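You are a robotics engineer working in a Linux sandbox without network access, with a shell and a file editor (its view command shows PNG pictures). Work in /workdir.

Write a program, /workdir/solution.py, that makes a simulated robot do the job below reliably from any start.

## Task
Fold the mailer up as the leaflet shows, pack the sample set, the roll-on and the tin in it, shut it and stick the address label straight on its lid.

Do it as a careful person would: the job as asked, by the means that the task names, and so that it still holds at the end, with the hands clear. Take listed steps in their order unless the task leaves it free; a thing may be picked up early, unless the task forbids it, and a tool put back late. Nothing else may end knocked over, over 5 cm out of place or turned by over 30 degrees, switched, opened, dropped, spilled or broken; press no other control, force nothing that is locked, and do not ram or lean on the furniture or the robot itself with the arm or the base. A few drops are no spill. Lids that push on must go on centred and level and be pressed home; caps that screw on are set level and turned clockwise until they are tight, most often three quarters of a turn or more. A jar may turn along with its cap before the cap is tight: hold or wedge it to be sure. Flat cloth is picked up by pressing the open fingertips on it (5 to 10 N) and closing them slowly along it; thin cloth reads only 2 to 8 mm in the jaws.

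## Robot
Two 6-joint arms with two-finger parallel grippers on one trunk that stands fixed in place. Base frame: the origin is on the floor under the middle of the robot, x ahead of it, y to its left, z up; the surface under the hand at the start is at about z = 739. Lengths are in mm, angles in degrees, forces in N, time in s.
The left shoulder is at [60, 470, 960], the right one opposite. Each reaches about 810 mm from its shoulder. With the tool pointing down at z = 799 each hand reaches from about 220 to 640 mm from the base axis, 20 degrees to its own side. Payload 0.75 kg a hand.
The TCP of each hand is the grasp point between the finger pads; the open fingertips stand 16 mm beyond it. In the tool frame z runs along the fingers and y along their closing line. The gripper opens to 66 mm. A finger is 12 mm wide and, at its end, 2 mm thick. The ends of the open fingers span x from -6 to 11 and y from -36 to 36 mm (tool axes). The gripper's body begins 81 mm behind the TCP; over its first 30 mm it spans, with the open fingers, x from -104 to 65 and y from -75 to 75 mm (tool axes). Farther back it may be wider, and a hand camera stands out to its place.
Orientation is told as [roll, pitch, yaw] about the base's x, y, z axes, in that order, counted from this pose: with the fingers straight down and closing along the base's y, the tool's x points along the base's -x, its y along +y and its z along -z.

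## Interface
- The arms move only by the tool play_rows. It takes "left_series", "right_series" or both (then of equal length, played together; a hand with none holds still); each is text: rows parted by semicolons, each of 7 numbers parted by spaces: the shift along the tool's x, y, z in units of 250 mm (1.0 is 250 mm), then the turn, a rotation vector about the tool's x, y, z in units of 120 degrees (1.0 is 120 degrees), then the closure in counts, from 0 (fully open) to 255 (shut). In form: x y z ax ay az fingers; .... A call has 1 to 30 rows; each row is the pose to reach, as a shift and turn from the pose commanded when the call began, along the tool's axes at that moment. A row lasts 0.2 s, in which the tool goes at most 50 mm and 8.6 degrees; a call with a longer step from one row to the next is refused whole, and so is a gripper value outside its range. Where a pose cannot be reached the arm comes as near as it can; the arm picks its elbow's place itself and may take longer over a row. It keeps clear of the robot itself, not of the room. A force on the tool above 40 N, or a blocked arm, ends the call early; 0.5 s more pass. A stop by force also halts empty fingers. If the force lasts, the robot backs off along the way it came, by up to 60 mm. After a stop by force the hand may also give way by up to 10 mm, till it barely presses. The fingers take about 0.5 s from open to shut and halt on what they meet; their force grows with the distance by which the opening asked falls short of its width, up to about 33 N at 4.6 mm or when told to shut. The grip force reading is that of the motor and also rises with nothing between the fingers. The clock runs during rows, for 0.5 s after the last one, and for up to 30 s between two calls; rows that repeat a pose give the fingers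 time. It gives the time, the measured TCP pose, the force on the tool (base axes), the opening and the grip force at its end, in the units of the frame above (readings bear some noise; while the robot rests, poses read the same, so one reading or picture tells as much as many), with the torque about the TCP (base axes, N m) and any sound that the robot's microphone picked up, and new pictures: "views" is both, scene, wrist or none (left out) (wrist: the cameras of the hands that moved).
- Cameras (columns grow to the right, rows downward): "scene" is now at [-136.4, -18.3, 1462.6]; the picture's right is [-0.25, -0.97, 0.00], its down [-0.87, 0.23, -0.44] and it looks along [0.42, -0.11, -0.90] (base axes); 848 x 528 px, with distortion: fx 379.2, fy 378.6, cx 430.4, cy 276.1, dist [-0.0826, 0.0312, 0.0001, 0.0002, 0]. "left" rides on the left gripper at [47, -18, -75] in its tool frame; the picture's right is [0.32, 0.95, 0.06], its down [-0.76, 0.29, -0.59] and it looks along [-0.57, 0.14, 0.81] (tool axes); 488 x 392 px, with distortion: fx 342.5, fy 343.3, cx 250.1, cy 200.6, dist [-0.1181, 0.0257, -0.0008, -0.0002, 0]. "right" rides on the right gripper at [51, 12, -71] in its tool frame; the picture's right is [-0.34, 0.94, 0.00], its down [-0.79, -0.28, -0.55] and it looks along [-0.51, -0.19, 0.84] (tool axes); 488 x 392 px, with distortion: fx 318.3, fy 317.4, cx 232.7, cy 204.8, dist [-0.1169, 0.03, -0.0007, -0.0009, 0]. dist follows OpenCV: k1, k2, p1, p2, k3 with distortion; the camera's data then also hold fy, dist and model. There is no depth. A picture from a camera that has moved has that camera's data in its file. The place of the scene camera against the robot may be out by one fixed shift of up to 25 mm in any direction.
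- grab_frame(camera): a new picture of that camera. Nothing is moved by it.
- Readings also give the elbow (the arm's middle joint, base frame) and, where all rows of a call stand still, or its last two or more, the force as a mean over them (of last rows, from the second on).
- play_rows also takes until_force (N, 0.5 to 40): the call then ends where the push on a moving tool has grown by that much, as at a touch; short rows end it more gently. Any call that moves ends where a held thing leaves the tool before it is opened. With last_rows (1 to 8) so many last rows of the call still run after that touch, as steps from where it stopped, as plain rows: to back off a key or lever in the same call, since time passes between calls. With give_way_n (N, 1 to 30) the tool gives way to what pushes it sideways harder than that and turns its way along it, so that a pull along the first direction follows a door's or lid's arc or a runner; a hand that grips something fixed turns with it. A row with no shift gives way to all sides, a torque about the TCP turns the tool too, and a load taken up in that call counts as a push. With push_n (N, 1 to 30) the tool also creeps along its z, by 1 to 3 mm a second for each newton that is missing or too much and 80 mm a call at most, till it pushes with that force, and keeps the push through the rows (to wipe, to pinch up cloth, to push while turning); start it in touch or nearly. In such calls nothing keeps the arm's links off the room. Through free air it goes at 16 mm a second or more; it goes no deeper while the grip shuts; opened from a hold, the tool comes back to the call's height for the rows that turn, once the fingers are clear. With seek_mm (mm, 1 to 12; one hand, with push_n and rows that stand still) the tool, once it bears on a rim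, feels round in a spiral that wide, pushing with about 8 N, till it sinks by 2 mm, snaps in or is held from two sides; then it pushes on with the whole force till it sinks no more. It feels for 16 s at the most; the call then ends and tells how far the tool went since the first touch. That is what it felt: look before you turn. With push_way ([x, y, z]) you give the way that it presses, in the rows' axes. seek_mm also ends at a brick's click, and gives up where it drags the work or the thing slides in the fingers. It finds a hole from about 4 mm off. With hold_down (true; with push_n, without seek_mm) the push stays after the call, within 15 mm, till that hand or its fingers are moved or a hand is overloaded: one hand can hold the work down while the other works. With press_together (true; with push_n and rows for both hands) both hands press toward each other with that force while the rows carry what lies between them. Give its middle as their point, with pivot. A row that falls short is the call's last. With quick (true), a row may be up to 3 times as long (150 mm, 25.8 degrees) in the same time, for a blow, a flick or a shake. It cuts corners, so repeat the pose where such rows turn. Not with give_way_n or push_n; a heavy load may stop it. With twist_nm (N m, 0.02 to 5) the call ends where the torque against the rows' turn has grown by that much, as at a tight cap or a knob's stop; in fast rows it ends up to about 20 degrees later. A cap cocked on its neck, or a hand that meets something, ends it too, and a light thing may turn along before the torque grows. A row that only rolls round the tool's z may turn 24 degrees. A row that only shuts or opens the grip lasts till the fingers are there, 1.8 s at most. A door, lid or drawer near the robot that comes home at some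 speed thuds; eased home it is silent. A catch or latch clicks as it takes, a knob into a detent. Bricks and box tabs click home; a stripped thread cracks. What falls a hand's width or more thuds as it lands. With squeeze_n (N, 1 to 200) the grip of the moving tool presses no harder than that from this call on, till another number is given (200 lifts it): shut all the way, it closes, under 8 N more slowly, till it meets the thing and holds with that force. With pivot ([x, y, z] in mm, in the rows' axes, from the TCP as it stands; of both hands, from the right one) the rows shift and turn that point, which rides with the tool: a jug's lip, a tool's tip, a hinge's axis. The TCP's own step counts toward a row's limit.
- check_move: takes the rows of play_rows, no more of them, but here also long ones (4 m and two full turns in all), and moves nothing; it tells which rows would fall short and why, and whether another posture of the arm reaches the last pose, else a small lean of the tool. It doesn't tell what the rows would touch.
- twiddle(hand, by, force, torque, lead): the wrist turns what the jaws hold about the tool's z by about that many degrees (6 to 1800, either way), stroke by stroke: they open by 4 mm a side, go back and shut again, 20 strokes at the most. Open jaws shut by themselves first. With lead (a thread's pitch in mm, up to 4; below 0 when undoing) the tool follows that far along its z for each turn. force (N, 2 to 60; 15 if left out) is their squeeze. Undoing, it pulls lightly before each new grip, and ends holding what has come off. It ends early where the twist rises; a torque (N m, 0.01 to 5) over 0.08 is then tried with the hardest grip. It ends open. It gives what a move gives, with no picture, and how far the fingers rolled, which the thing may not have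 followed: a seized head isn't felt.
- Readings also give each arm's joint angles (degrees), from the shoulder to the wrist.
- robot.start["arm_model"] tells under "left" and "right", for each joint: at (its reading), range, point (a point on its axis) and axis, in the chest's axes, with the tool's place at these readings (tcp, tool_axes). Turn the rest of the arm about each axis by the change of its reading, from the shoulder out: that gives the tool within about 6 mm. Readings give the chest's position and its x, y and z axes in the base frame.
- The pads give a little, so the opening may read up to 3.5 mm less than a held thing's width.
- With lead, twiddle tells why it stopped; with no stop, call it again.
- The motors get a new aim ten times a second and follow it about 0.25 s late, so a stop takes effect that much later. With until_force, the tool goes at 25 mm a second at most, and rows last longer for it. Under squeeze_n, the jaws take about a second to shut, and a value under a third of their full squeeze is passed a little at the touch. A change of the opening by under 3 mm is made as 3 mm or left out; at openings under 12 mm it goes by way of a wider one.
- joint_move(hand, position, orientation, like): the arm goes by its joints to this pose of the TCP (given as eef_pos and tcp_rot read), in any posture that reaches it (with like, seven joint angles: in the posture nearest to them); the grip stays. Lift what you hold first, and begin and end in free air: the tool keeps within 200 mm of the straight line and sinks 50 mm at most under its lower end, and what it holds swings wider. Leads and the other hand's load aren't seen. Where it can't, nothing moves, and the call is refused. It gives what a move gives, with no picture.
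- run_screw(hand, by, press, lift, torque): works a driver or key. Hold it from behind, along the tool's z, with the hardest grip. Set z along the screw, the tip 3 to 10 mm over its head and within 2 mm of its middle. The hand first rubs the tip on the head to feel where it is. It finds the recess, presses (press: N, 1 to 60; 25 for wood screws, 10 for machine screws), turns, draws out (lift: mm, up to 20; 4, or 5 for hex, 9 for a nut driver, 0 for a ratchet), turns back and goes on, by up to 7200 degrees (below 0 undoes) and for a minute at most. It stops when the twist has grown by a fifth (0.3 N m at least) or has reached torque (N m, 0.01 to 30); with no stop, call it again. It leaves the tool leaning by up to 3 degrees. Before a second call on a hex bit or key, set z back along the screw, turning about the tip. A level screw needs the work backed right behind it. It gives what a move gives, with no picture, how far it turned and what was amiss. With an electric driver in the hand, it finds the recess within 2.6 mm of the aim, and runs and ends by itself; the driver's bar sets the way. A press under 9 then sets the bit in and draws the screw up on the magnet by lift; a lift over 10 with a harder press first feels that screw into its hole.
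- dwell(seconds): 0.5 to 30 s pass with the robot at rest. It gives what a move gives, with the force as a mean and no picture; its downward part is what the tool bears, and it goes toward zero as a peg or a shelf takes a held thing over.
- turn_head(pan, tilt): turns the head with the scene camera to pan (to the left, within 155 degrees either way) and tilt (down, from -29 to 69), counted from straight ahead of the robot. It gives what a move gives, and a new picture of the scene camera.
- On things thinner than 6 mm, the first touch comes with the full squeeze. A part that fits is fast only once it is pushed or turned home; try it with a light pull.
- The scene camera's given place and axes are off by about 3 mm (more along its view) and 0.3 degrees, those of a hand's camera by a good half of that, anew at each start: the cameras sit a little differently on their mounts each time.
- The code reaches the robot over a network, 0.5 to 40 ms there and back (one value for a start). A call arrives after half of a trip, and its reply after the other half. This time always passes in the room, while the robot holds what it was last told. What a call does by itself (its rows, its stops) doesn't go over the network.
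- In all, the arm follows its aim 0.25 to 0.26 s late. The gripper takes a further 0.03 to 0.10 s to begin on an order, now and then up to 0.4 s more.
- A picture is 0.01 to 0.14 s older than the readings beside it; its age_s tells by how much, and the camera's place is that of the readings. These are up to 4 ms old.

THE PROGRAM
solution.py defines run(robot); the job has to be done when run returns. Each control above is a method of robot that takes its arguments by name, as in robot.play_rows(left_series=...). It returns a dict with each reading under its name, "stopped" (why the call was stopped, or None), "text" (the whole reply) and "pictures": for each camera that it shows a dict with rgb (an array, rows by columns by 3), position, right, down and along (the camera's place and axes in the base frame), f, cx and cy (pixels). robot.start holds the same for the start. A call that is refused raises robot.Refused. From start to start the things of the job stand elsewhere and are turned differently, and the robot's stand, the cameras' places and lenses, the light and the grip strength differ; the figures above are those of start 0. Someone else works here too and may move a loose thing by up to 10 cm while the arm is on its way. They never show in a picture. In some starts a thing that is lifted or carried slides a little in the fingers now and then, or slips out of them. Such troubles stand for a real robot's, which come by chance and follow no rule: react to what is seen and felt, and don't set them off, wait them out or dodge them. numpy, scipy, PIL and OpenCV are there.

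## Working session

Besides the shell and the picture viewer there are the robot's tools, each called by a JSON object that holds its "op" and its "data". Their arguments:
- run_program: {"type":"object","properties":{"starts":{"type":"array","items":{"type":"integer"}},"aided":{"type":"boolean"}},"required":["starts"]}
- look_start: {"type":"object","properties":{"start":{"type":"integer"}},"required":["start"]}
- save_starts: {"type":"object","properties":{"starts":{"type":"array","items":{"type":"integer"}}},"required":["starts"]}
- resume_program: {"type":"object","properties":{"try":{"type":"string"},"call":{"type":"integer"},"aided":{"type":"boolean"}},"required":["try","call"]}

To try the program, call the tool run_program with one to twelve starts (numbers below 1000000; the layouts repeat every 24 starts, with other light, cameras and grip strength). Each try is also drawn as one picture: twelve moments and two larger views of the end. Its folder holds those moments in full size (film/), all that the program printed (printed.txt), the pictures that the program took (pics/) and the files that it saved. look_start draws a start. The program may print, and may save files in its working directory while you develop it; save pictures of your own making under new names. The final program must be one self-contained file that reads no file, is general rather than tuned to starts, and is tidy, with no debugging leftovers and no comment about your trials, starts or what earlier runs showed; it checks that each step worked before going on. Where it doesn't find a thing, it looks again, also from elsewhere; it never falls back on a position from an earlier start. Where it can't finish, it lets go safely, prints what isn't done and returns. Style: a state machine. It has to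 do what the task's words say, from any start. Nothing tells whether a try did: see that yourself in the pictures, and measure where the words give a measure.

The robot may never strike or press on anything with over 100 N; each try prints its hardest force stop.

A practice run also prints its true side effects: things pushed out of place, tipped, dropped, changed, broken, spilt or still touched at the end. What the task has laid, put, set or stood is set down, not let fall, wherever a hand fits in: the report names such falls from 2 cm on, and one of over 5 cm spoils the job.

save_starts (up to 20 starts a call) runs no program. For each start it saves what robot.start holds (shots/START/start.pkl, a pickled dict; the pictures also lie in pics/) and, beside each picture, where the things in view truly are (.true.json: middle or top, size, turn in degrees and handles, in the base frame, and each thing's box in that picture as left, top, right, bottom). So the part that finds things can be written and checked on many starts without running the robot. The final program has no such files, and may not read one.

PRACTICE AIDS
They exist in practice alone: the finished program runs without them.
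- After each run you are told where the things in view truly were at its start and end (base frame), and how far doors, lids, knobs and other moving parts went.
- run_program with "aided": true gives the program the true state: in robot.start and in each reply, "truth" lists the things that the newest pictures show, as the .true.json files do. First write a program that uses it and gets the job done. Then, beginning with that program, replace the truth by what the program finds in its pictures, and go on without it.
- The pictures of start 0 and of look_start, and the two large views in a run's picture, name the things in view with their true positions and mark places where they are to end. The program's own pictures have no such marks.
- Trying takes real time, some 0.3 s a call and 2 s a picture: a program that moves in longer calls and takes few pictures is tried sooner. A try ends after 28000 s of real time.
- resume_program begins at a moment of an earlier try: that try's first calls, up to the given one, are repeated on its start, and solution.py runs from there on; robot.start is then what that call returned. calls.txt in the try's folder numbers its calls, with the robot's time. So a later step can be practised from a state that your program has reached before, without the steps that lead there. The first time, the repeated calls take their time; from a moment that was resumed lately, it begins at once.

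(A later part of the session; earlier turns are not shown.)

{"op": "run_program", "data": {"starts": [35,59,50,51,52,53,55,56,57,58], "aided": true}}

```text
start 35: the program ran to its end; ended at 1249 s after 753 calls; force stops 0; side effects: none; picture: runs/065_start35/film.png
truly, at the start (base frame, mm): mailer middle [297.0, -207.0, 741.0], turned -68.0 degrees; sample set middle [500.0, 32.0, 748.0], turned -92.0 degrees; mailer inside top [300.0, -205.0, 743.0], turned -68.0 degrees; roll-on middle [367.0, 103.0, 748.0], turned -45.0 degrees; tin middle [517.0, 150.0, 748.0], turned 43.0 degrees; address label middle [570.0, -426.0, 815.0], turned -94.0 degrees; mailer left back ear middle [337.0, -59.0, 741.0], turned to 0.0 degrees (shut 90.0, open 0.0); mailer left lid wing middle [428.0, -31.0, 741.0], turned to 0.0 degrees (shut 90.0, open 0.0); mailer left inner wall middle [217.0, -11.0, 741.0], turned to 0.0 degrees (shut 90.0, open 0.0); mailer left wall top middle [231.0, -46.0, 741.0], turned to 0.0 degrees (shut 90.0, open 0.0); mailer left outer wall middle [246.0, -82.0, 741.0], turned to -0.0 degrees (shut 90.0, open 0.0); mailer back wall middle [384.0, -171.0, 741.0], turned to -0.0 degrees (shut 90.0, open 0.0); mailer right back ear middle [429.0, -284.0, 741.0], turned to 0.0 degrees (shut 90.0, open 0.0); mailer right outer wall middle [347.0, -331.0, 741.0], turned to -0.0 degrees (shut 90.0, open 0.0); mailer lid middle [470.0, -136.0, 741.0], turned to -0.0 degrees (shut 90.0, open 0.0); mailer right wall top middle [362.0, -367.0, 741.0], turned to 0.0 degrees (shut 90.0, open 0.0)
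truly, at the end (base frame, mm): address label middle [386.0, -26.0, 812.0], turned -92.0 degrees; mailer right wall top middle [380.0, -106.0, 812.0], turned to 93.7 degrees (shut 90.0, open 0.0); mailer left wall top middle [385.0, 84.0, 812.0], turned to 93.1 degrees (shut 90.0, open 0.0); mailer right outer wall middle [379.0, -110.0, 777.0], turned to 89.6 degrees (shut 90.0, open 0.0); mailer left outer wall middle [386.0, 87.0, 777.0], turned to 89.6 degrees (shut 90.0, open 0.0); mailer right inner wall middle [380.0, -103.0, 777.0], turned to 85.7 degrees (shut 90.0, open 0.0); mailer left inner wall middle [385.0, 80.0, 777.0], turned to 86.3 degrees (shut 90.0, open 0.0); mailer lid middle [383.0, -11.0, 810.0], turned to 91.3 degrees (shut 90.0, open 0.0); mailer front wall middle [323.0, -9.0, 776.0], turned to 89.3 degrees (shut 90.0, open 0.0); mailer tuck flap middle [326.0, -10.0, 775.0], turned to 88.4 degrees (shut 90.0, open 0.0); mailer back wall middle [441.0, -13.0, 777.0], turned to 91.0 degrees (shut 90.0, open 0.0); label feeder middle [613.0, -429.0, 777.0], turned -94.0 degrees; mailer leaflet middle [759.0, -140.0, 872.0], turned -93.0 degrees
truly, parts that move: mailer left back ear turns from 90 (shut) to 0 (open) degrees: 0 at the start, 0 to 148.4 on the way, 89.5 at the end; mailer left lid wing turns from 90 (shut) to 0 (open) degrees: 0 at the start, 0 to 157.1 on the way, 92.5 at the end; mailer left inner wall turns from 90 (shut) to 0 (open) degrees: 0 at the start, 0 to 109.9 on the way, 86.3 at the end; mailer left wall top turns from 90 (shut) to 0 (open) degrees: 0 at the start, 0 to 94.1 on the way, 93.1 at the end; mailer left outer wall turns from 90 (shut) to 0 (open) degrees: -0 at the start, -0 to 90.4 on the way, 89.6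 at the end; mailer back wall turns from 90 (shut) to 0 (open) degrees: -0 at the start, -0 to 91.1 on the way, 91 at the end; mailer right back ear turns from 90 (shut) to 0 (open) degrees: 0 at the start, 0 to 148.7 on the way, 89.5 at the end; mailer right outer wall turns from 90 (shut) to 0 (open) degrees: -0 at the start, -0.1 to 90.3 on the way, 89.6 at the end

start 59: the program ran to its end; ended at 1138 s after 677 calls; force stops 0; side effects: none; picture: runs/065_start59/film.png
truly, at the start (base frame, mm): mailer middle [297.0, -206.0, 741.0], turned -68.0 degrees; sample set middle [500.0, 32.0, 748.0], turned -92.0 degrees; mailer inside top [300.0, -205.0, 743.0], turned -68.0 degrees; roll-on middle [367.0, 104.0, 748.0], turned -44.0 degrees; tin middle [517.0, 150.0, 748.0], turned 43.0 degrees; address label middle [571.0, -426.0, 815.0], turned -94.0 degrees; mailer left back ear middle [337.0, -59.0, 741.0], turned to 0.0 degrees (shut 90.0, open 0.0); mailer left lid wing middle [428.0, -31.0, 741.0], turned to 0.0 degrees (shut 90.0, open 0.0); mailer left inner wall middle [217.0, -11.0, 741.0], turned to 0.0 degrees (shut 90.0, open 0.0); mailer left wall top middle [231.0, -46.0, 741.0], turned to 0.0 degrees (shut 90.0, open 0.0); mailer right outer wall middle [347.0, -331.0, 741.0], turned to -0.0 degrees (shut 90.0, open 0.0); mailer back wall middle [384.0, -171.0, 741.0], turned to -0.0 degrees (shut 90.0, open 0.0); mailer right back ear middle [429.0, -284.0, 741.0], turned to 0.0 degrees (shut 90.0, open 0.0); mailer left outer wall middle [246.0, -82.0, 741.0], turned to -0.0 degrees (shut 90.0, open 0.0); mailer right wall top middle [362.0, -367.0, 741.0], turned to 0.0 degrees (shut 90.0, open 0.0); mailer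 front wall middle [209.0, -242.0, 741.0], turned to 0.0 degrees (shut 90.0, open 0.0)
truly, at the end (base frame, mm): mailer middle [384.0, -16.0, 741.0], turned -92.0 degrees; sample set middle [384.0, -67.0, 751.0], turned -1.0 degrees; mailer inside top [388.0, -16.0, 743.0], turned -92.0 degrees; roll-on middle [385.0, 53.0, 751.0], turned -178.0 degrees; tin middle [384.0, -1.0, 751.0], turned 142.0 degrees; address label middle [571.0, -426.0, 815.0], turned -94.0 degrees; mailer right wall top middle [382.0, -111.0, 812.0], turned to 93.7 degrees (shut 90.0, open 0.0); mailer left wall top middle [387.0, 79.0, 812.0], turned to 93.1 degrees (shut 90.0, open 0.0); mailer right lid wing middle [380.0, -102.0, 794.0], turned to 93.0 degrees (shut 90.0, open 0.0); mailer right outer wall middle [382.0, -115.0, 777.0], turned to 89.6 degrees (shut 90.0, open 0.0); mailer right front ear middle [349.0, -110.0, 776.0], turned to 89.5 degrees (shut 90.0, open 0.0); mailer right inner wall middle [382.0, -108.0, 777.0], turned to 85.7 degrees (shut 90.0, open 0.0); mailer left lid wing middle [384.0, 68.0, 795.0], turned to 95.7 degrees (shut 90.0, open 0.0); mailer right back ear middle [414.0, -112.0, 775.0], turned to 89.5 degrees (shut 90.0, open 0.0); mailer left outer wall middle [387.0, 82.0, 777.0], turned to 89.6 degrees (shut 90.0, open 0.0); mailer left inner wall middle [387.0, 75.0, 777.0], turned to 86.3 degrees (shut 90.0, open 0.0)
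truly, parts that move: mailer left back ear turns from 90 (shut) to 0 (open) degrees: 0 at the start, 0 to 147.5 on the way, 89.6 at the end; mailer left lid wing turns from 90 (shut) to 0 (open) degrees: 0 at the start, -0.8 to 156.5 on the way, 95.7 at the end; mailer left inner wall turns from 90 (shut) to 0 (open) degrees: 0 at the start, 0 to 110.2 on the way, 86.3 at the end; mailer left wall top turns from 90 (shut) to 0 (open) degrees: 0 at the start, 0 to 94.1 on the way, 93.1 at the end; mailer right outer wall turns from 90 (shut) to 0 (open) degrees: -0 at the start, -0.1 to 90.3 on the way, 89.6 at the end; mailer back wall turns from 90 (shut) to 0 (open) degrees: -0 at the start, -0 to 91.1 on the way, 90.8 at the end; mailer right back ear turns from 90 (shut) to 0 (open) degrees: 0 at the start, 0 to 147.1 on the way, 89.5 at the end; mailer left outer wall turns from 90 (shut) to 0 (open) degrees: -0 at the start, -0 to 90.4 on the way, 89.6 at the end

start 50: the program ran to its end; ended at 1139 s after 672 calls; force stops 0; side effects: none; picture: runs/065_start50/film.png
truly, at the start (base frame, mm): mailer middle [315.0, -145.0, 733.0], turned -105.0 degrees; sample set middle [534.0, 1.0, 740.0], turned -124.0 degrees; mailer inside top [319.0, -146.0, 735.0], turned -105.0 degrees; roll-on middle [581.0, 124.0, 740.0], turned -154.0 degrees; tin middle [327.0, 152.0, 739.0], turned 53.0 degrees; address label middle [487.0, -443.0, 807.0], turned -127.0 degrees; mailer left inner wall middle [369.0, 59.0, 733.0], turned to 0.0 degrees (shut 90.0, open 0.0); mailer left wall top middle [360.0, 22.0, 733.0], turned to -0.0 degrees (shut 90.0, open 0.0); mailer left outer wall middle [349.0, -15.0, 733.0], turned to 0.0 degrees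 (shut 90.0, open 0.0); mailer left front ear middle [256.0, -4.0, 733.0], turned to 0.0 degrees (shut 90.0, open 0.0); mailer right back ear middle [374.0, -286.0, 733.0], turned to 0.0 degrees (shut 90.0, open 0.0); mailer back wall middle [406.0, -169.0, 733.0], turned to -0.0 degrees (shut 90.0, open 0.0); mailer right outer wall middle [280.0, -274.0, 733.0], turned to 0.0 degrees (shut 90.0, open 0.0); mailer left back ear middle [436.0, -52.0, 733.0], turned to 0.0 degrees (shut 90.0, open 0.0); mailer right wall top middle [270.0, -312.0, 733.0], turned to -0.0 degrees (shut 90.0, open 0.0); mailer right lid wing middle [467.0, -303.0, 733.0], turned to 0.0 degrees (shut 90.0, open 0.0)
truly, at the end (base frame, mm): address label middle [374.0, -28.0, 804.0], turned -92.0 degrees; mailer left wall top middle [376.0, 84.0, 804.0], turned to 93.1 degrees (shut 90.0, open 0.0); mailer right wall top middle [369.0, -107.0, 804.0], turned to 93.4 degrees (shut 90.0, open 0.0); mailer left outer wall middle [376.0, 87.0, 769.0], turned to 89.6 degrees (shut 90.0, open 0.0); mailer right outer wall middle [368.0, -110.0, 769.0], turned to 89.6 degrees (shut 90.0, open 0.0); mailer left inner wall middle [376.0, 80.0, 769.0], turned to 86.3 degrees (shut 90.0, open 0.0); mailer right inner wall middle [369.0, -103.0, 769.0], turned to 86.0 degrees (shut 90.0, open 0.0); label feeder middle [522.0, -469.0, 769.0], turned -127.0 degrees; mailer lid middle [372.0, -12.0, 802.0], turned to 91.3 degrees (shut 90.0, open 0.0); mailer front wall middle [313.0, -9.0, 769.0], turned to 89.3 degrees (shut 90.0, open 0.0); mailer tuck flap middle [316.0, -9.0, 768.0], turned to 88.3 degrees (shut 90.0, open 0.0); mailer back wall middle [430.0, -14.0, 769.0], turned to 91.0 degrees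 (shut 90.0, open 0.0)
truly, parts that move: mailer left inner wall turns from 90 (shut) to 0 (open) degrees: 0 at the start, 0 to 109.7 on the way, 86.3 at the end; mailer left wall top turns from 90 (shut) to 0 (open) degrees: -0 at the start, -0 to 98.3 on the way, 93.1 at the end; mailer left outer wall turns from 90 (shut) to 0 (open) degrees: 0 at the start, 0 to 90.3 on the way, 89.6 at the end; mailer left front ear turns from 90 (shut) to 0 (open) degrees: 0 at the start, -27.5 to 143.1 on the way, 89.5 at the end; mailer right back ear turns from 90 (shut) to 0 (open) degrees: 0 at the start, 0 to 146.4 on the way, 89.5 at the end; mailer back wall turns from 90 (shut) to 0 (open) degrees: -0 at the start, -0 to 91.1 on the way, 91 at the end; mailer right outer wall turns from 90 (shut) to 0 (open) degrees: 0 at the start, -0.1 to 90.3 on the way, 89.6 at the end; mailer left back ear turns from 90 (shut) to 0 (open) degrees: 0 at the start, 0 to 146.8 on the way, 89.6 at the end

start 51: the program ran to its end; ended at 205 s after 173 calls; force stops 0; side effects: none; picture: runs/065_start51/film.png
truly, at the start (base frame, mm): mailer middle [299.0, -94.0, 739.0], turned -110.0 degrees; sample set middle [258.0, 148.0, 745.0], turned -150.0 degrees; mailer inside top [303.0, -95.0, 740.0], turned -110.0 degrees; roll-on middle [559.0, 128.0, 745.0], turned 41.0 degrees; tin middle [407.0, 166.0, 745.0], turned 37.0 degrees; address label middle [394.0, -421.0, 812.0], turned -113.0 degrees; mailer left wall top middle [358.0, 69.0, 739.0], turned to 0.0 degrees (shut 90.0, open 0.0); mailer left inner wall middle [371.0, 105.0, 739.0], turned to 0.0 degrees (shut 90.0, open 0.0); mailer left outer wall middle [344.0, 32.0, 739.0],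 turned to -0.0 degrees (shut 90.0, open 0.0); mailer right back ear middle [345.0, -240.0, 739.0], turned to 0.0 degrees (shut 90.0, open 0.0); mailer left front ear middle [253.0, 52.0, 739.0], turned to -0.0 degrees (shut 90.0, open 0.0); mailer back wall middle [388.0, -126.0, 739.0], turned to -0.0 degrees (shut 90.0, open 0.0); mailer right lid wing middle [437.0, -264.0, 739.0], turned to 0.0 degrees (shut 90.0, open 0.0); mailer left back ear middle [428.0, -11.0, 739.0], turned to 0.0 degrees (shut 90.0, open 0.0); mailer right outer wall middle [253.0, -220.0, 739.0], turned to -0.0 degrees (shut 90.0, open 0.0); mailer right wall top middle [240.0, -257.0, 739.0], turned to 0.0 degrees (shut 90.0, open 0.0)
truly, at the end (base frame, mm): mailer middle [299.0, -94.0, 739.0], turned -110.0 degrees; sample set middle [203.0, 166.0, 745.0], turned -152.0 degrees; mailer inside top [303.0, -95.0, 740.0], turned -110.0 degrees; roll-on middle [529.0, 180.0, 745.0], turned -90.0 degrees; tin middle [407.0, 166.0, 745.0], turned 37.0 degrees; address label middle [394.0, -421.0, 812.0], turned -113.0 degrees; label feeder middle [433.0, -438.0, 775.0], turned -113.0 degrees; mailer right back ear middle [345.0, -240.0, 739.0], turned to 0.0 degrees (shut 90.0, open 0.0); mailer right lid wing middle [437.0, -264.0, 739.0], turned to 0.0 degrees (shut 90.0, open 0.0); mailer left inner wall middle [371.0, 105.0, 739.0], turned to 0.0 degrees (shut 90.0, open 0.0); mailer right inner wall middle [227.0, -293.0, 739.0], turned to 0.0 degrees (shut 90.0, open 0.0); mailer right wall top middle [240.0, -257.0, 739.0], turned to 0.0 degrees (shut 90.0, open 0.0); mailer left wall top middle [358.0, 69.0, 739.0], turned to 0.0 degrees (shut 90.0, open 0.0); mailer right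 outer wall middle [253.0, -220.0, 739.0], turned to -0.0 degrees (shut 90.0, open 0.0); mailer left outer wall middle [344.0, 32.0, 739.0], turned to -0.0 degrees (shut 90.0, open 0.0); mailer left front ear middle [253.0, 52.0, 739.0], turned to -0.0 degrees (shut 90.0, open 0.0)
truly, parts that move: mailer left wall top turns from 90 (shut) to 0 (open) degrees: 0 at the start, 0 to 0 on the way, 0 at the end; mailer left inner wall turns from 90 (shut) to 0 (open) degrees: 0 at the start, 0 to 0 on the way, 0 at the end; mailer left outer wall turns from 90 (shut) to 0 (open) degrees: -0 at the start, -0 to -0 on the way, -0 at the end; mailer right back ear turns from 90 (shut) to 0 (open) degrees: 0 at the start, 0 to 0 on the way, 0 at the end; mailer left front ear turns from 90 (shut) to 0 (open) degrees: -0 at the start, -0 to -0 on the way, -0 at the end; mailer back wall turns from 90 (shut) to 0 (open) degrees: -0 at the start, -0 to -0 on the way, -0 at the end; mailer right lid wing turns from 90 (shut) to 0 (open) degrees: 0 at the start, 0 to 0 on the way, 0 at the end; mailer left back ear turns from 90 (shut) to 0 (open) degrees: 0 at the start, 0 to 0 on the way, 0 at the end

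start 52: the program ran to its end; ended at 1053 s after 643 calls; force stops 0; side effects: none; picture: runs/065_start52/film.png
truly, at the start (base frame, mm): mailer middle [293.0, -57.0, 733.0], turned -77.0 degrees; sample set middle [572.0, 235.0, 739.0], turned 12.0 degrees; mailer inside top [297.0, -56.0, 734.0], turned -77.0 degrees; roll-on middle [450.0, 205.0, 739.0], turned -68.0 degrees; tin middle [287.0, 223.0, 739.0], turned -86.0 degrees; address label middle [467.0, -391.0, 807.0], turned -63.0 degrees; mailer right outer wall middle [322.0, -187.0, 733.0], turned to -0.0 degrees (shut 90.0, open 0.0); mailer right back ear middle [410.0, -155.0, 733.0], turned to 0.0 degrees (shut 90.0, open 0.0); mailer right wall top middle [331.0, -225.0, 733.0], turned to 0.0 degrees (shut 90.0, open 0.0); mailer back wall middle [386.0, -36.0, 733.0], turned to -0.0 degrees (shut 90.0, open 0.0); mailer left back ear middle [358.0, 82.0, 733.0], turned to 0.0 degrees (shut 90.0, open 0.0); mailer right front ear middle [229.0, -195.0, 733.0], turned to -0.0 degrees (shut 90.0, open 0.0); mailer left lid wing middle [452.0, 95.0, 733.0], turned to 0.0 degrees (shut 90.0, open 0.0); mailer right inner wall middle [339.0, -263.0, 733.0], turned to 0.0 degrees (shut 90.0, open 0.0); mailer front wall middle [201.0, -77.0, 733.0], turned to 0.0 degrees (shut 90.0, open 0.0); mailer left inner wall middle [247.0, 149.0, 733.0], turned to 0.0 degrees (shut 90.0, open 0.0)
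truly, at the end (base frame, mm): address label middle [387.0, -38.0, 804.0], turned -92.0 degrees; mailer right wall top middle [381.0, -117.0, 804.0], turned to 93.1 degrees (shut 90.0, open 0.0); mailer left wall top middle [387.0, 73.0, 804.0], turned to 92.9 degrees (shut 90.0, open 0.0); label feeder middle [505.0, -371.0, 769.0], turned -63.0 degrees; mailer right outer wall middle [381.0, -121.0, 769.0], turned to 89.6 degrees (shut 90.0, open 0.0); mailer left outer wall middle [387.0, 76.0, 769.0], turned to 89.6 degrees (shut 90.0, open 0.0); mailer right inner wall middle [381.0, -114.0, 769.0], turned to 86.3 degrees (shut 90.0, open 0.0); mailer left inner wall middle [387.0, 69.0, 769.0], turned to 86.5 degrees (shut 90.0, open 0.0); mailer lid middle [384.0, -22.0, 802.0], turned to 91.4 degrees (shut 90.0, open 0.0); mailer front wall middle [324.0, -20.0, 768.0], turned to 89.4 degrees (shut 90.0, open 0.0); mailer tuck flap middle [328.0, -21.0, 767.0], turned to 88.3 degrees (shut 90.0, open 0.0); mailer back wall middle [442.0, -24.0, 769.0], turned to 90.9 degrees (shut 90.0, open 0.0); face cloth middle [340.0, -669.0, 758.0], its own corners [[315.0, -609.0, 736.0], [370.0, -710.0, 739.0], [399.0, -776.0, 736.0], [380.0, -626.0, 768.0]], 23% lying open
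truly, parts that move: mailer right outer wall turns from 90 (shut) to 0 (open) degrees: -0 at the start, -0 to 90.2 on the way, 89.6 at the end; mailer right back ear turns from 90 (shut) to 0 (open) degrees: 0 at the start, 0 to 146.4 on the way, 89.5 at the end; mailer right wall top turns from 90 (shut) to 0 (open) degrees: 0 at the start, 0 to 97 on the way, 93.1 at the end; mailer back wall turns from 90 (shut) to 0 (open) degrees: -0 at the start, -0 to 91.1 on the way, 90.9 at the end; mailer left back ear turns from 90 (shut) to 0 (open) degrees: 0 at the start, 0 to 146.3 on the way, 89.5 at the end; mailer right front ear turns from 90 (shut) to 0 (open) degrees: -0 at the start, -23 to 143.7 on the way, 89.5 at the end; mailer left lid wing turns from 90 (shut) to 0 (open) degrees: 0 at the start, 0 to 157.5 on the way, 89.5 at the end; mailer right inner wall turns from 90 (shut) to 0 (open) degrees: 0 at the start, 0 to 109.7 on the way, 86.3 at the end

start 53: the program ran to its end; ended at 1091 s after 671 calls; force stops 0; side effects: none; picture: runs/065_start53/film.png
truly, at the start (base frame, mm): mailer middle [307.0, 11.0, 747.0], turned -60.0 degrees; sample set middle [546.0, 281.0, 753.0], turned 144.0 degrees; mailer inside top [311.0, 13.0, 748.0], turned -60.0 degrees; roll-on middle [366.0, 305.0, 753.0], turned 157.0 degrees; tin middle [291.0, 273.0, 754.0], turned -108.0 degrees; address label middle [414.0, -347.0, 820.0], turned -95.0 degrees; mailer right outer wall middle [374.0, -106.0, 747.0], turned to -0.0 degrees (shut 90.0, open 0.0); mailer right wall top middle [394.0, -139.0, 747.0], turned to 0.0 degrees (shut 90.0, open 0.0); mailer right front ear middle [287.0, -141.0, 747.0], turned to -0.0 degrees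 (shut 90.0, open 0.0); mailer right back ear middle [449.0, -48.0, 747.0], turned to 0.0 degrees (shut 90.0, open 0.0); mailer front wall middle [226.0, -36.0, 747.0], turned to 0.0 degrees (shut 90.0, open 0.0); mailer right inner wall middle [413.0, -172.0, 747.0], turned to 0.0 degrees (shut 90.0, open 0.0); mailer back wall middle [390.0, 58.0, 747.0], turned to -0.0 degrees (shut 90.0, open 0.0); mailer left lid wing middle [413.0, 202.0, 747.0], turned to 0.0 degrees (shut 90.0, open 0.0); mailer left back ear middle [328.0, 162.0, 747.0], turned to 0.0 degrees (shut 90.0, open 0.0); mailer right lid wing middle [527.0, 6.0, 747.0], turned to 0.0 degrees (shut 90.0, open 0.0)
truly, at the end (base frame, mm): address label middle [370.0, -37.0, 817.0], turned -90.0 degrees; label feeder middle [457.0, -351.0, 783.0], turned -95.0 degrees; mailer right wall top middle [366.0, -116.0, 817.0], turned to 93.9 degrees (shut 90.0, open 0.0); mailer left wall top middle [370.0, 75.0, 817.0], turned to 94.0 degrees (shut 90.0, open 0.0); mailer right outer wall middle [366.0, -119.0, 782.0], turned to 89.6 degrees (shut 90.0, open 0.0); mailer left outer wall middle [370.0, 78.0, 782.0], turned to 89.6 degrees (shut 90.0, open 0.0); mailer right inner wall middle [366.0, -112.0, 782.0], turned to 85.5 degrees (shut 90.0, open 0.0); mailer left inner wall middle [370.0, 71.0, 782.0], turned to 85.4 degrees (shut 90.0, open 0.0); mailer lid middle [369.0, -21.0, 815.0], turned to 91.3 degrees (shut 90.0, open 0.0); mailer front wall middle [309.0, -19.0, 782.0], turned to 89.3 degrees (shut 90.0, open 0.0); mailer tuck flap middle [312.0, -19.0, 781.0], turned to 88.3 degrees (shut 90.0, open 0.0); mailer back wall middle [427.0, -22.0, 782.0], turned to 91.0 degrees (shut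 90.0, open 0.0); face cloth middle [353.0, -653.0, 771.0], its own corners [[322.0, -596.0, 750.0], [387.0, -690.0, 752.0], [424.0, -752.0, 750.0], [388.0, -605.0, 781.0]], 23% lying open
truly, parts that move: mailer right outer wall turns from 90 (shut) to 0 (open) degrees: -0 at the start, -0.1 to 89.8 on the way, 89.6 at the end; mailer right wall top turns from 90 (shut) to 0 (open) degrees: 0 at the start, 0 to 94.8 on the way, 93.9 at the end; mailer right front ear turns from 90 (shut) to 0 (open) degrees: -0 at the start, -25.7 to 145.1 on the way, 89.5 at the end; mailer right back ear turns from 90 (shut) to 0 (open) degrees: 0 at the start, 0 to 147.2 on the way, 89.5 at the end; mailer front wall turns from 90 (shut) to 0 (open) degrees: 0 at the start, 0 to 147.3 on the way, 89.3 at the end; mailer right inner wall turns from 90 (shut) to 0 (open) degrees: 0 at the start, 0 to 105.2 on the way, 85.5 at the end; mailer back wall turns from 90 (shut) to 0 (open) degrees: -0 at the start, -0 to 91.3 on the way, 91 at the end; mailer left lid wing turns from 90 (shut) to 0 (open) degrees: 0 at the start, 0 to 154.8 on the way, 89.4 at the end

start 55: the program ran to its end; ended at 1128 s after 669 calls; force stops 0; side effects: none; picture: runs/065_start55/film.png
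truly, at the start (base frame, mm): mailer middle [302.0, -187.0, 735.0], turned -69.0 degrees; sample set middle [472.0, 148.0, 741.0], turned 94.0 degrees; mailer inside top [306.0, -185.0, 736.0], turned -69.0 degrees; roll-on middle [600.0, 120.0, 741.0], turned 126.0 degrees; tin middle [365.0, 51.0, 741.0], turned -89.0 degrees; address label middle [470.0, -496.0, 808.0], turned -65.0 degrees; mailer right outer wall middle [349.0, -312.0, 735.0], turned to -0.0 degrees (shut 90.0, open 0.0); mailer left back ear middle [346.0, -40.0, 735.0], turned to 0.0 degrees (shut 90.0, open 0.0); mailer right back ear middle [432.0, -267.0, 735.0], turned to 0.0 degrees (shut 90.0, open 0.0); mailer left lid wing middle [438.0, -14.0, 735.0], turned to 0.0 degrees (shut 90.0, open 0.0); mailer back wall middle [391.0, -153.0, 735.0], turned to -0.0 degrees (shut 90.0, open 0.0); mailer left inner wall middle [228.0, 11.0, 735.0], turned to 0.0 degrees (shut 90.0, open 0.0); mailer right wall top middle [363.0, -348.0, 735.0], turned to 0.0 degrees (shut 90.0, open 0.0); mailer left wall top middle [241.0, -25.0, 735.0], turned to 0.0 degrees (shut 90.0, open 0.0); mailer right front ear middle [258.0, -333.0, 735.0], turned to -0.0 degrees (shut 90.0, open 0.0); mailer front wall middle [214.0, -220.0, 735.0], turned to 0.0 degrees (shut 90.0, open 0.0)
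truly, at the end (base frame, mm): address label middle [382.0, -38.0, 805.0], turned -90.0 degrees; mailer right wall top middle [377.0, -114.0, 805.0], turned to 93.5 degrees (shut 90.0, open 0.0); mailer left wall top middle [380.0, 76.0, 805.0], turned to 93.3 degrees (shut 90.0, open 0.0); mailer right outer wall middle [377.0, -118.0, 770.0], turned to 89.6 degrees (shut 90.0, open 0.0); mailer left outer wall middle [380.0, 79.0, 770.0], turned to 89.6 degrees (shut 90.0, open 0.0); mailer right inner wall middle [377.0, -111.0, 770.0], turned to 85.9 degrees (shut 90.0, open 0.0); mailer left inner wall middle [380.0, 72.0, 770.0], turned to 86.1 degrees (shut 90.0, open 0.0); label feeder middle [509.0, -478.0, 771.0], turned -65.0 degrees; mailer lid middle [379.0, -19.0, 803.0], turned to 91.2 degrees (shut 90.0, open 0.0); mailer front wall middle [319.0, -18.0, 770.0], turned to 89.3 degrees (shut 90.0, open 0.0); mailer tuck flap middle [322.0, -18.0, 769.0], turned to 88.4 degrees (shut 90.0, open 0.0); mailer back wall middle [437.0, -20.0, 770.0], turned to 91.1 degrees (shut 90.0, open 0.0); mailer leaflet middle [746.0, -136.0, 866.0], turned -95.0 degrees
truly, parts that move: mailer right outer wall turns from 90 (shut) to 0 (open) degrees: -0 at the start, -0.1 to 90.2 on the way, 89.6 at the end; mailer left back ear turns from 90 (shut) to 0 (open) degrees: 0 at the start, 0 to 145.8 on the way, 89.5 at the end; mailer right back ear turns from 90 (shut) to 0 (open) degrees: 0 at the start, 0 to 148.1 on the way, 89.5 at the end; mailer left lid wing turns from 90 (shut) to 0 (open) degrees: 0 at the start, -0.3 to 154.6 on the way, 91.6 at the end; mailer back wall turns from 90 (shut) to 0 (open) degrees: -0 at the start, -0 to 91.1 on the way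, 91.1 at the end; mailer left inner wall turns from 90 (shut) to 0 (open) degrees: 0 at the start, 0 to 109.9 on the way, 86.1 at the end; mailer right wall top turns from 90 (shut) to 0 (open) degrees: 0 at the start, 0 to 94.8 on the way, 93.5 at the end; mailer left wall top turns from 90 (shut) to 0 (open) degrees: 0 at the start, 0 to 94.3 on the way, 93.3 at the end

start 56: the program ran to its end; ended at 1122 s after 686 calls; force stops 0; side effects: none; picture: runs/065_start56/film.png
truly, at the start (base frame, mm): mailer middle [284.0, -26.0, 748.0], turned -94.0 degrees; sample set middle [412.0, 245.0, 755.0], turned 113.0 degrees; mailer inside top [288.0, -26.0, 750.0], turned -94.0 degrees; roll-on middle [555.0, 265.0, 755.0], turned -30.0 degrees; tin middle [284.0, 275.0, 755.0], turned 27.0 degrees; address label middle [416.0, -389.0, 822.0], turned -81.0 degrees; mailer back wall middle [378.0, -33.0, 748.0], turned to -0.0 degrees (shut 90.0, open 0.0); mailer right back ear middle [367.0, -154.0, 748.0], turned to 0.0 degrees (shut 90.0, open 0.0); mailer right outer wall middle [274.0, -160.0, 748.0], turned to -0.0 degrees (shut 90.0, open 0.0); mailer left inner wall middle [300.0, 185.0, 748.0], turned to 0.0 degrees (shut 90.0, open 0.0); mailer lid middle [471.0, -40.0, 748.0], turned to -0.0 degrees (shut 90.0, open 0.0); mailer left wall top middle [297.0, 146.0, 748.0], turned to 0.0 degrees (shut 90.0, open 0.0); mailer right lid wing middle [462.0, -153.0, 748.0], turned to 0.0 degrees (shut 90.0, open 0.0); mailer left back ear middle [386.0, 88.0, 748.0], turned to 0.0 degrees (shut 90.0, open 0.0); mailer left outer wall middle [294.0, 108.0, 748.0], turned to -0.0 degrees (shut 90.0, open 0.0); mailer right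 wall top middle [271.0, -198.0, 748.0], turned to 0.0 degrees (shut 90.0, open 0.0)
truly, at the end (base frame, mm): address label middle [383.0, -39.0, 819.0], turned -88.0 degrees; label feeder middle [459.0, -383.0, 784.0], turned -81.0 degrees; mailer right wall top middle [381.0, -115.0, 819.0], turned to 92.9 degrees (shut 90.0, open 0.0); mailer left wall top middle [378.0, 75.0, 819.0], turned to 93.3 degrees (shut 90.0, open 0.0); mailer right outer wall middle [381.0, -118.0, 784.0], turned to 89.6 degrees (shut 90.0, open 0.0); mailer left outer wall middle [378.0, 79.0, 784.0], turned to 89.6 degrees (shut 90.0, open 0.0); mailer right inner wall middle [381.0, -111.0, 784.0], turned to 86.5 degrees (shut 90.0, open 0.0); mailer left inner wall middle [378.0, 72.0, 784.0], turned to 86.1 degrees (shut 90.0, open 0.0); mailer lid middle [380.0, -20.0, 817.0], turned to 91.3 degrees (shut 90.0, open 0.0); mailer front wall middle [320.0, -21.0, 783.0], turned to 89.3 degrees (shut 90.0, open 0.0); mailer tuck flap middle [323.0, -21.0, 782.0], turned to 88.4 degrees (shut 90.0, open 0.0); mailer back wall middle [438.0, -19.0, 784.0], turned to 91.0 degrees (shut 90.0, open 0.0); face cloth middle [270.0, -636.0, 773.0], its own corners [[249.0, -575.0, 751.0], [298.0, -678.0, 754.0], [323.0, -745.0, 752.0], [313.0, -594.0, 783.0]], 23% lying open
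truly, parts that move: mailer back wall turns from 90 (shut) to 0 (open) degrees: -0 at the start, -0 to 91.1 on the way, 91 at the end; mailer right back ear turns from 90 (shut) to 0 (open) degrees: 0 at the start, 0 to 149.6 on the way, 89.5 at the end; mailer right outer wall turns from 90 (shut) to 0 (open) degrees: -0 at the start, -0.1 to 90.3 on the way, 89.6 at the end; mailer left inner wall turns from 90 (shut) to 0 (open) degrees: 0 at the start, 0 to 110 on the way, 86.1 at the end; mailer lid turns from 90 (shut) to 0 (open) degrees: -0 at the start, -1.5 to 91.3 on the way, 91.3 at the end; mailer left wall top turns from 90 (shut) to 0 (open) degrees: 0 at the start, 0 to 94.1 on the way, 93.3 at the end; mailer right lid wing turns from 90 (shut) to 0 (open) degrees: 0 at the start, -0.9 to 156.3 on the way, 92.1 at the end; mailer left back ear turns from 90 (shut) to 0 (open) degrees: 0 at the start, 0 to 143.8 on the way, 89.5 at the end

start 57: the program ran to its end; ended at 1098 s after 666 calls; force stops 0; side effects: none; picture: runs/065_start57/film.png
truly, at the start (base frame, mm): mailer middle [262.0, -52.0, 732.0], turned -126.0 degrees; sample set middle [572.0, 109.0, 739.0], turned 55.0 degrees; mailer inside top [265.0, -54.0, 734.0], turned -126.0 degrees; roll-on middle [447.0, 184.0, 739.0], turned -39.0 degrees; tin middle [259.0, 183.0, 739.0], turned 109.0 degrees; address label middle [542.0, -378.0, 806.0], turned -79.0 degrees; mailer left front ear middle [259.0, 101.0, 732.0], turned to -0.0 degrees (shut 90.0, open 0.0); mailer right back ear middle [266.0, -205.0, 732.0], turned to 0.0 degrees (shut 90.0, open 0.0); mailer back wall middle [339.0, -108.0, 732.0], turned to -0.0 degrees (shut 90.0,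 open 0.0); mailer left outer wall middle [341.0, 56.0, 732.0], turned to -0.0 degrees (shut 90.0, open 0.0); mailer left wall top middle [364.0, 88.0, 732.0], turned to 0.0 degrees (shut 90.0, open 0.0); mailer right lid wing middle [346.0, -254.0, 732.0], turned to 0.0 degrees (shut 90.0, open 0.0); mailer lid middle [413.0, -163.0, 732.0], turned to -0.0 degrees (shut 90.0, open 0.0); mailer left inner wall middle [387.0, 119.0, 732.0], turned to 0.0 degrees (shut 90.0, open 0.0); mailer right outer wall middle [183.0, -160.0, 732.0], turned to -0.0 degrees (shut 90.0, open 0.0); mailer front wall middle [186.0, 4.0, 732.0], turned to 0.0 degrees (shut 90.0, open 0.0)
truly, at the end (base frame, mm): address label middle [377.0, -34.0, 803.0], turned -91.0 degrees; mailer right wall top middle [373.0, -116.0, 803.0], turned to 93.0 degrees (shut 90.0, open 0.0); mailer left wall top middle [376.0, 74.0, 803.0], turned to 93.7 degrees (shut 90.0, open 0.0); mailer right outer wall middle [373.0, -120.0, 768.0], turned to 89.6 degrees (shut 90.0, open 0.0); mailer left outer wall middle [376.0, 77.0, 768.0], turned to 89.6 degrees (shut 90.0, open 0.0); mailer right inner wall middle [373.0, -113.0, 768.0], turned to 86.4 degrees (shut 90.0, open 0.0); mailer left inner wall middle [376.0, 70.0, 768.0], turned to 85.7 degrees (shut 90.0, open 0.0); label feeder middle [585.0, -370.0, 768.0], turned -79.0 degrees; mailer lid middle [375.0, -21.0, 801.0], turned to 91.3 degrees (shut 90.0, open 0.0); mailer front wall middle [315.0, -20.0, 768.0], turned to 89.3 degrees (shut 90.0, open 0.0); mailer tuck flap middle [318.0, -20.0, 767.0], turned to 88.3 degrees (shut 90.0, open 0.0); mailer back wall middle [433.0, -22.0, 768.0], turned to 91.0 degrees (shut 90.0, open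 0.0); face cloth middle [301.0, -684.0, 757.0], its own corners [[276.0, -624.0, 736.0], [330.0, -725.0, 738.0], [359.0, -791.0, 736.0], [341.0, -641.0, 767.0]], 23% lying open
truly, parts that move: mailer left front ear turns from 90 (shut) to 0 (open) degrees: -0 at the start, -23.6 to 142.1 on the way, 89.5 at the end; mailer right back ear turns from 90 (shut) to 0 (open) degrees: 0 at the start, 0 to 148.1 on the way, 89.5 at the end; mailer back wall turns from 90 (shut) to 0 (open) degrees: -0 at the start, -0 to 91.7 on the way, 91 at the end; mailer left outer wall turns from 90 (shut) to 0 (open) degrees: -0 at the start, -0 to 90.4 on the way, 89.6 at the end; mailer left wall top turns from 90 (shut) to 0 (open) degrees: 0 at the start, 0 to 94.6 on the way, 93.7 at the end; mailer right lid wing turns from 90 (shut) to 0 (open) degrees: 0 at the start, -1.1 to 155.3 on the way, 91.9 at the end; mailer lid turns from 90 (shut) to 0 (open) degrees: -0 at the start, -1.1 to 91.3 on the way, 91.3 at the end; mailer left inner wall turns from 90 (shut) to 0 (open) degrees: 0 at the start, 0 to 109.8 on the way, 85.7 at the end

start 58: the program ran to its end; ended at 1103 s after 685 calls; force stops 0; side effects: none; picture: runs/065_start58/film.png
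truly, at the start (base frame, mm): mailer middle [261.0, -97.0, 733.0], turned -75.0 degrees; sample set middle [447.0, 176.0, 740.0], turned -167.0 degrees; mailer inside top [265.0, -96.0, 735.0], turned -75.0 degrees; roll-on middle [577.0, 78.0, 739.0], turned 128.0 degrees; tin middle [378.0, 246.0, 739.0], turned -71.0 degrees; address label middle [574.0, -323.0, 807.0], turned -93.0 degrees; mailer back wall middle [353.0, -72.0, 733.0], turned to -0.0 degrees (shut 90.0, open 0.0); mailer right back ear middle [383.0, -190.0, 733.0], turned to 0.0 degrees (shut 90.0, open 0.0); mailer right outer wall middle [296.0, -226.0, 733.0], turned to -0.0 degrees (shut 90.0, open 0.0); mailer left back ear middle [320.0, 44.0, 733.0], turned to 0.0 degrees (shut 90.0, open 0.0); mailer left lid wing middle [413.0, 61.0, 733.0], turned to 0.0 degrees (shut 90.0, open 0.0); mailer lid middle [442.0, -48.0, 733.0], turned to -0.0 degrees (shut 90.0, open 0.0); mailer right lid wing middle [472.0, -158.0, 733.0], turned to 0.0 degrees (shut 90.0, open 0.0); mailer right wall top middle [307.0, -264.0, 733.0], turned to 0.0 degrees (shut 90.0, open 0.0); mailer left wall top middle [216.0, 70.0, 733.0], turned to 0.0 degrees (shut 90.0, open 0.0); mailer left inner wall middle [206.0, 107.0, 733.0], turned to 0.0 degrees (shut 90.0, open 0.0)
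truly, at the end (base frame, mm): address label middle [382.0, -28.0, 804.0], turned -92.0 degrees; mailer left wall top middle [382.0, 89.0, 804.0], turned to 93.4 degrees (shut 90.0, open 0.0); mailer right wall top middle [376.0, -102.0, 804.0], turned to 93.7 degrees (shut 90.0, open 0.0); mailer right outer wall middle [376.0, -105.0, 769.0], turned to 89.6 degrees (shut 90.0, open 0.0); mailer left outer wall middle [383.0, 92.0, 769.0], turned to 89.6 degrees (shut 90.0, open 0.0); mailer right inner wall middle [376.0, -98.0, 769.0], turned to 85.7 degrees (shut 90.0, open 0.0); mailer left inner wall middle [382.0, 85.0, 769.0], turned to 86.0 degrees (shut 90.0, open 0.0); mailer lid middle [379.0, -7.0, 802.0], turned to 91.3 degrees (shut 90.0, open 0.0); label feeder middle [617.0, -325.0, 769.0], turned -93.0 degrees; mailer front wall middle [320.0, -5.0, 769.0], turned to 89.3 degrees (shut 90.0, open 0.0); mailer tuck flap middle [323.0, -5.0, 768.0], turned to 88.3 degrees (shut 90.0, open 0.0); mailer back wall middle [437.0, -9.0, 769.0], turned to 91.0 degrees (shut 90.0, open 0.0); face cloth middle [370.0, -667.0, 758.0], its own corners [[340.0, -609.0, 737.0], [404.0, -704.0, 739.0], [439.0, -767.0, 737.0], [406.0, -619.0, 768.0]], 23% lying open
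truly, parts that move: mailer back wall turns from 90 (shut) to 0 (open) degrees: -0 at the start, -0 to 91.1 on the way, 91 at the end; mailer right back ear turns from 90 (shut) to 0 (open) degrees: 0 at the start, 0 to 148.1 on the way, 89.5 at the end; mailer right outer wall turns from 90 (shut) to 0 (open) degrees: -0 at the start, -0.1 to 90 on the way, 89.6 at the end; mailer left back ear turns from 90 (shut) to 0 (open) degrees: 0 at the start, 0 to 144.9 on the way, 89.5 at the end; mailer left lid wing turns from 90 (shut) to 0 (open) degrees: 0 at the start, -1.1 to 155.7 on the way, 92.7 at the end; mailer lid turns from 90 (shut) to 0 (open) degrees: -0 at the start, -1.3 to 91.3 on the way, 91.3 at the end; mailer right lid wing turns from 90 (shut) to 0 (open) degrees: 0 at the start, 0 to 154.2 on the way, 89.6 at the end; mailer right wall top turns from 90 (shut) to 0 (open) degrees: 0 at the start, 0 to 94.7 on the way, 93.7 at the end
```

```bash
cd /workdir/dev && ./ov 065 && ./fin 065
```

```text
065_start35 193 START_BACK_WALL: the left back ear stands at 6 degrees; 270 START_FRONT_WALL: right hand out of reach, approached as far as the arm can: row 4 (row 4: the arm would meet the robot's body; sh; 287 START_FRONT_WALL: right hand out of reach, approached as far as the arm can: row 4 (row 4: the arm would meet the robot's body; sh; 547 PACK: the tin does not lie where it was; 751 END State.DONE
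065_start50 108 LAY_OUT: left hand out of reach, approached as far as the arm can: row 4 (row 4: the arm can't take that pose from this posture; s; 671 END State.DONE
065_start51 118 LAY_OUT: the fingers do not pass the sample set; 142 LAY_OUT: the sample set is not seen; 166 LAY_OUT: the sample set is not seen; 172 END State.GIVE_UP
065_start52 642 END State.DONE
065_start53 669 END State.DONE
065_start55 101 LAY_OUT: stopped in row 1 (left hand): the held thing left the tool; the commanded pose is now the measured one; 115 LAY_OUT: the fingers do not pass the sample set; 668 END State.DONE
065_start56 124 LAY_OUT: stopped in row 2 (left hand): the held thing left the tool; the commanded pose is now the measured one; 456 PACK: stopped in row 1 (left hand): the held thing left the tool; the commanded pose is now the measured one; 685 END State.DONE
065_start57 120 LAY_OUT: the tin is not between the fingers; 665 END State.DONE
065_start58 148 LAY_OUT: stopped in row 4 (left hand): the held thing left the tool; the commanded pose is now the measured one; 684 END State.DONE
065_start59 143 LAY_OUT: the roll-on is not between the fingers; 650 SHUT: the lid stands at 85 degrees; 663 SHUT: the lid stands at 79 degrees; 676 SHUT: the lid stands at 85 degrees; 676 END State.GIVE_UP
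065_start35 (382 -7 y-1) lwt:93 liw:86 rwt:94 riw:86 s(5,53,12 y1 t0) r(1,-2,12 y-1 t0) t(2,-54,12 y-9 t0) a(2,-16,72 y-1 t2) thuds 0 stops 0
065_start50 (373 -12 y-2) lwt:93 liw:86 rwt:93 riw:86 s(0,-53,12 y0 t0) r(0,65,12 y-3 t0) t(0,12,10 y-28 t0) a(2,-16,72 y0 t2) thuds 0 stops 0
065_start51 (298 -95 y-20) fw:0 bw:-0 lid:-0 tf:-0 low:-0 lwt:0 liw:0 lfe:-0 lbe:0 llw:0 row:-0 rwt:0 riw:0 rfe:-0 rbe:0 rlw:0 s(-179,211,8 y48 t0) r(122,336,8 y-70 t0) t(13,281,8 y57 t0) a(201,-275,74 y-3 t0) thuds 0 stops 0
065_start52 (377 -22 y-2) liw:86 rwt:93 riw:86 s(0,-48,10 y1 t0) r(0,6,10 y0 t0) t(1,56,10 y-6 t0) a(2,-16,72 y0 t2) thuds 0 stops 0
065_start53 (370 -20 y-1) lwt:94 liw:85 rwt:94 riw:86 rlw:94 s(1,-49,10 y1 t0) r(3,3,10 y0 t0) t(1,54,12 y-9 t0) a(1,-17,72 y1 t2) thuds 0 stops 0
065_start55 (378 -20 y-1) lwt:93 liw:86 rwt:94 riw:86 s(0,-48,10 y2 t0) r(4,3,10 y1 t0) t(-2,51,10 y-9 t0) a(3,-19,72 y1 t2) thuds 0 stops 0
065_start56 (379 -20 y1) lwt:93 liw:86 riw:86 s(-1,51,12 y0 t0) r(4,-64,12 y2 t0) t(3,-13,12 y67 t0) a(2,-19,72 y1 t2) thuds 0 stops 0
065_start57 (378 -20 y-1) lwt:94 liw:86 riw:86 s(3,8,12 y0 t0) r(2,62,12 y-2 t0) t(1,-51,12 y-33 t0) a(2,-14,72 y0 t2) thuds 0 stops 0
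065_start58 (375 -12 y-2) lwt:93 liw:86 rwt:94 riw:86 s(-1,54,12 y-1 t0) r(-1,-66,10 y-6 t0) t(1,-10,10 y-25 t0) a(4,-19,72 y0 t2) thuds 0 stops 0
065_start59 (382 -14 y-2) lid:81 tf:97 lwt:93 liw:86 llw:96 rwt:94 riw:86 s(2,-51,12 y1 t0) r(-1,69,12 y4 t0) t(-1,15,12 y-36 t0) a(201,-403,76 y-2 t0) thuds 0 stops 0
```

```bash
cd /workdir/dev && grep -n "^## " ../runs/065_start59/out.txt | tail -9 | cut -c1-60 | tr '\n' ' '; echo; ./show 065_start59 440 545 170 | grep -v "come_over\|pick_up\|_scene" | grep "carry:19[0-9] .*,[0-9]\{1,2\} y\|carry:20\|pack:2\|^#" | cut -c1-150
```

```text
301:## 392 608s FOLD_LEFT_EARS  328:## 428 682s ROLL_LEFT_SIDE  363:## 464 765s PACK  396:## 496 813s PACK  425:## 524 857s PACK  453:## 552 901s FOLD_LID_FLAPS  510:## 632 1057s SHUT  526:## 650 1092s SHUT  537:## 663 1115s SHUT  
# 443 raise_side:397 (394 -11 y0) low:90 lwt:52 liw:2 rwt:94 riw:86 ERR -1,1,0 lwt-20 liw+14 rwt-8 riw+8
# 449 roll_side:422 (392 -9 y1) liw:72 rwt:94 riw:86 ERR 0,1,0 liw-6 rwt-8 riw+8
#! left latch_side:439 room j4 4 jump 0
#! left latch_side:439 room j4 4 jump 0
#! left latch_side:440 room j4 4 jump 0
#! left seat_side:445 room j4 4 jump 16
# 463 seat_side:449 (393 -8 y0) low:90 lwt:93 liw:86 rwt:94 riw:86 ERR -1,1,1 lwt-7 liw+8 rwt-8 riw+8
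## 464 765s PACK 
# 465 put_in_place:198 (393 -8 y0) lwt:93 liw:86 rwt:94 riw:86 ERR -1,1,1 lwt-7 liw+8 rwt-8 riw+8
# 469 pack:213 (393 -8 y0) lwt:93 liw:86 rwt:94 riw:86 ERR -2,1,1 lwt-7 liw+8 rwt-8 riw+8
# 474_left roll-on (525 166 y-90) ERR -2,3,0
  479 785s carry:191 roll(529,165,40 y90 t1) [L lag 2,0,2 F 2,1,-3 o29]
  485 801s carry:191 roll(392,49,98 y-180 t15) [L lag 0,-1,-1 F -5,10,0 o29]
  486 803s carry:191 roll(392,51,20 y-180 t15) [L lag 0,1,-2 F 1,0,1 o29]
  487 804s carry:191 roll(392,52,14 y-180 t15) [L lag 0,2,1 F -6,8,6 o29]
  488 805s carry:201 roll(392,53,12 y180 t0) [L lag 1,1,-1 F -1,2,2 o35]
  489 807s pack:239 roll(391,54,12 y179 t0) [L lag -2,0,6 F 1,1,-3 o66]
# 492 pack:240 (393 -8 y0) lwt:93 liw:86 rwt:94 riw:86 ERR -1,0,1 lwt-7 liw+8 rwt-8 riw+8
# 494_left roll-on (389 54 y0) ERR -2,0,1
  495 811s pack:241  [L lag 0,2,0 F 3,-6,-1 o66]
  496 813s pack:241  [L lag -2,-2,0 F 4,-4,1 o66]
## 496 813s PACK 
# 497 put_in_place:198 (393 -8 y0) lwt:93 liw:86 rwt:94 riw:86 ERR -1,1,1 lwt-7 liw+8 rwt-8 riw+8
# 502_left sample set (582 180 y-90) ERR -2,3,0
  507 828s carry:191 samp(585,179,46 y-90 t1) [L lag 0,1,4 F 0,-1,-4 o52]
  514 848s carry:191 samp(394,-52,26 y1 t15) [L lag 2,3,-2 F -1,1,1 o52]
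  515 848s carry:191 samp(393,-52,18 y1 t14) [L lag 1,3,-2 F -5,9,1 o52]
  516 849s carry:201 samp(394,-56,12 y1 t0) [L lag 2,-1,1 F -5,7,3 o57]
  517 851s pack:239 samp(394,-57,12 y1 t0) [L lag 0,-1,3 F 1,0,-3 o66]
# 520 pack:240 (393 -8 y0) lwt:93 liw:86 rwt:94 riw:86 ERR -1,1,1 lwt-7 liw+8 rwt-8 riw+8
# 522_left roll-on (390 54 y0) ERR -1,1,1
# 522_left sample set (393 -56 y1) ERR -1,2,0
  523 856s pack:241  [L lag 0,-1,0 F 4,-6,0 o66]
  524 857s pack:241  [L lag 1,0,1 F 5,-4,0 o66]
## 524 857s PACK 
# 525 put_in_place:198 (393 -8 y0) lwt:93 liw:86 rwt:94 riw:86 ERR -1,1,1 lwt-7 liw+8 rwt-8 riw+8
# 530_left tin (538 80 y0) ERR -1,2,0
  535 873s carry:191 tin(541,80,44 y48 t1) [L lag 0,0,5 F -1,1,-3 o48]
  541 889s carry:191 tin(390,3,98 y143 t0) [L lag 0,-1,2 F -4,7,1 o48]
  542 892s carry:191 tin(391,6,16 y144 t0) [L lag 0,2,-4 F -1,2,2 o48]
  543 892s carry:191 tin(391,6,12 y144 t0) [L lag 0,2,1 F -5,7,6 o48]
  544 894s carry:201 samp(394,-58,12 y1 t0) roll(391,64,12 y-176 t0) tin(391,7,12 y144 t0) [L lag 1,2,-2 F -2,2,2 o54]
  545 895s pack:239  [L lag -2,-2,4 F 1,-1,-3 o66]
```

```bash
cd /workdir/dev && ./show 065_start51 107 145 170
```

```text
# 108_left roll-on (528 180 y-90) ERR 0,1,0
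  109 147s park:214  [L lag 1,2,1 F 6,-2,-2 o66]
  110 149s park:214  [L lag -2,0,0 F 4,-2,0 o66]
## 110 149s LAY_OUT 
# 111 lay_out:90 (298 -95 y-20)  ERR 0,0,0 
# 112_scene sample set (256 148 y30) ERR -1,0,0
# 112_scene roll-on (528 181 y-90) ERR 0,1,0
# 112_scene tin (405 165 y0) ERR -1,0,0
  113 151s come_over:115  q 28,16,93,24,87,55
  114 153s come_over:116  [L lag 0,-1,0 F -3,4,0 o66]
# 116_left sample set (256 147 y30) ERR 0,0,0
  117 155s pick_up:177 samp(211,162,8 y-152 t0) [L lag -2,0,0 F 0,0,1 o66]
  118 156s pick_up:178 samp(202,165,8 y-152 t0) [L lag -1,0,11 F -4,11,30 o66]LAY_OUT: the fingers do not pass the sample set
#! recover
  119 157s release:104  [L lag 0,2,1 F 4,-4,-3 o65]
  120 159s release:107  [L lag 1,1,1 F 4,-3,-1 o66]
  121 160s release:107  [L lag 1,2,0 F -5,3,0 o66]
  122 161s release:104  [R lag -1,0,0 F 5,1,1 o66]
  123 162s release:107  [R lag -2,0,0 F 1,1,-1 o66]
  124 163s release:107  [R lag 0,1,0 F -4,-3,-1 o66]
## 124 163s LAY_OUT 
# 125 lay_out:90 (298 -95 y-20)  ERR 0,0,0 
# 126_scene sample set 
# 126_scene sample set 
# 126_scene roll-on (528 181 y-90) ERR 0,1,0
# 126_scene tin (405 165 y0) ERR -1,0,0
  127 166s come_over:115  q 29,16,92,23,88,54
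  128 167s come_over:116  [L lag -1,-1,0 F -3,4,1 o66]
# 130_left sample set 
  131 169s look_closely:123  [L lag 0,1,-1 F 4,-4,-1 o66]
  132 171s look_closely:123  [L lag 0,2,0 F -5,4,-1 o66]
# 133_scene sample set 
  134 173s pictures:111  q 8,-14,121,-2,71,8
# 135_scene sample set 
# 137_left sample set 
  138 176s pictures:111  q 26,10,93,-3,75,26
# 139_scene sample set 
# 141_left sample set 
  142 179s pictures:111  q 50,19,80,-3,79,49
# 143_scene sample set 
# 145_left sample set LAY_OUT: the sample set is not seen
#! recover
```

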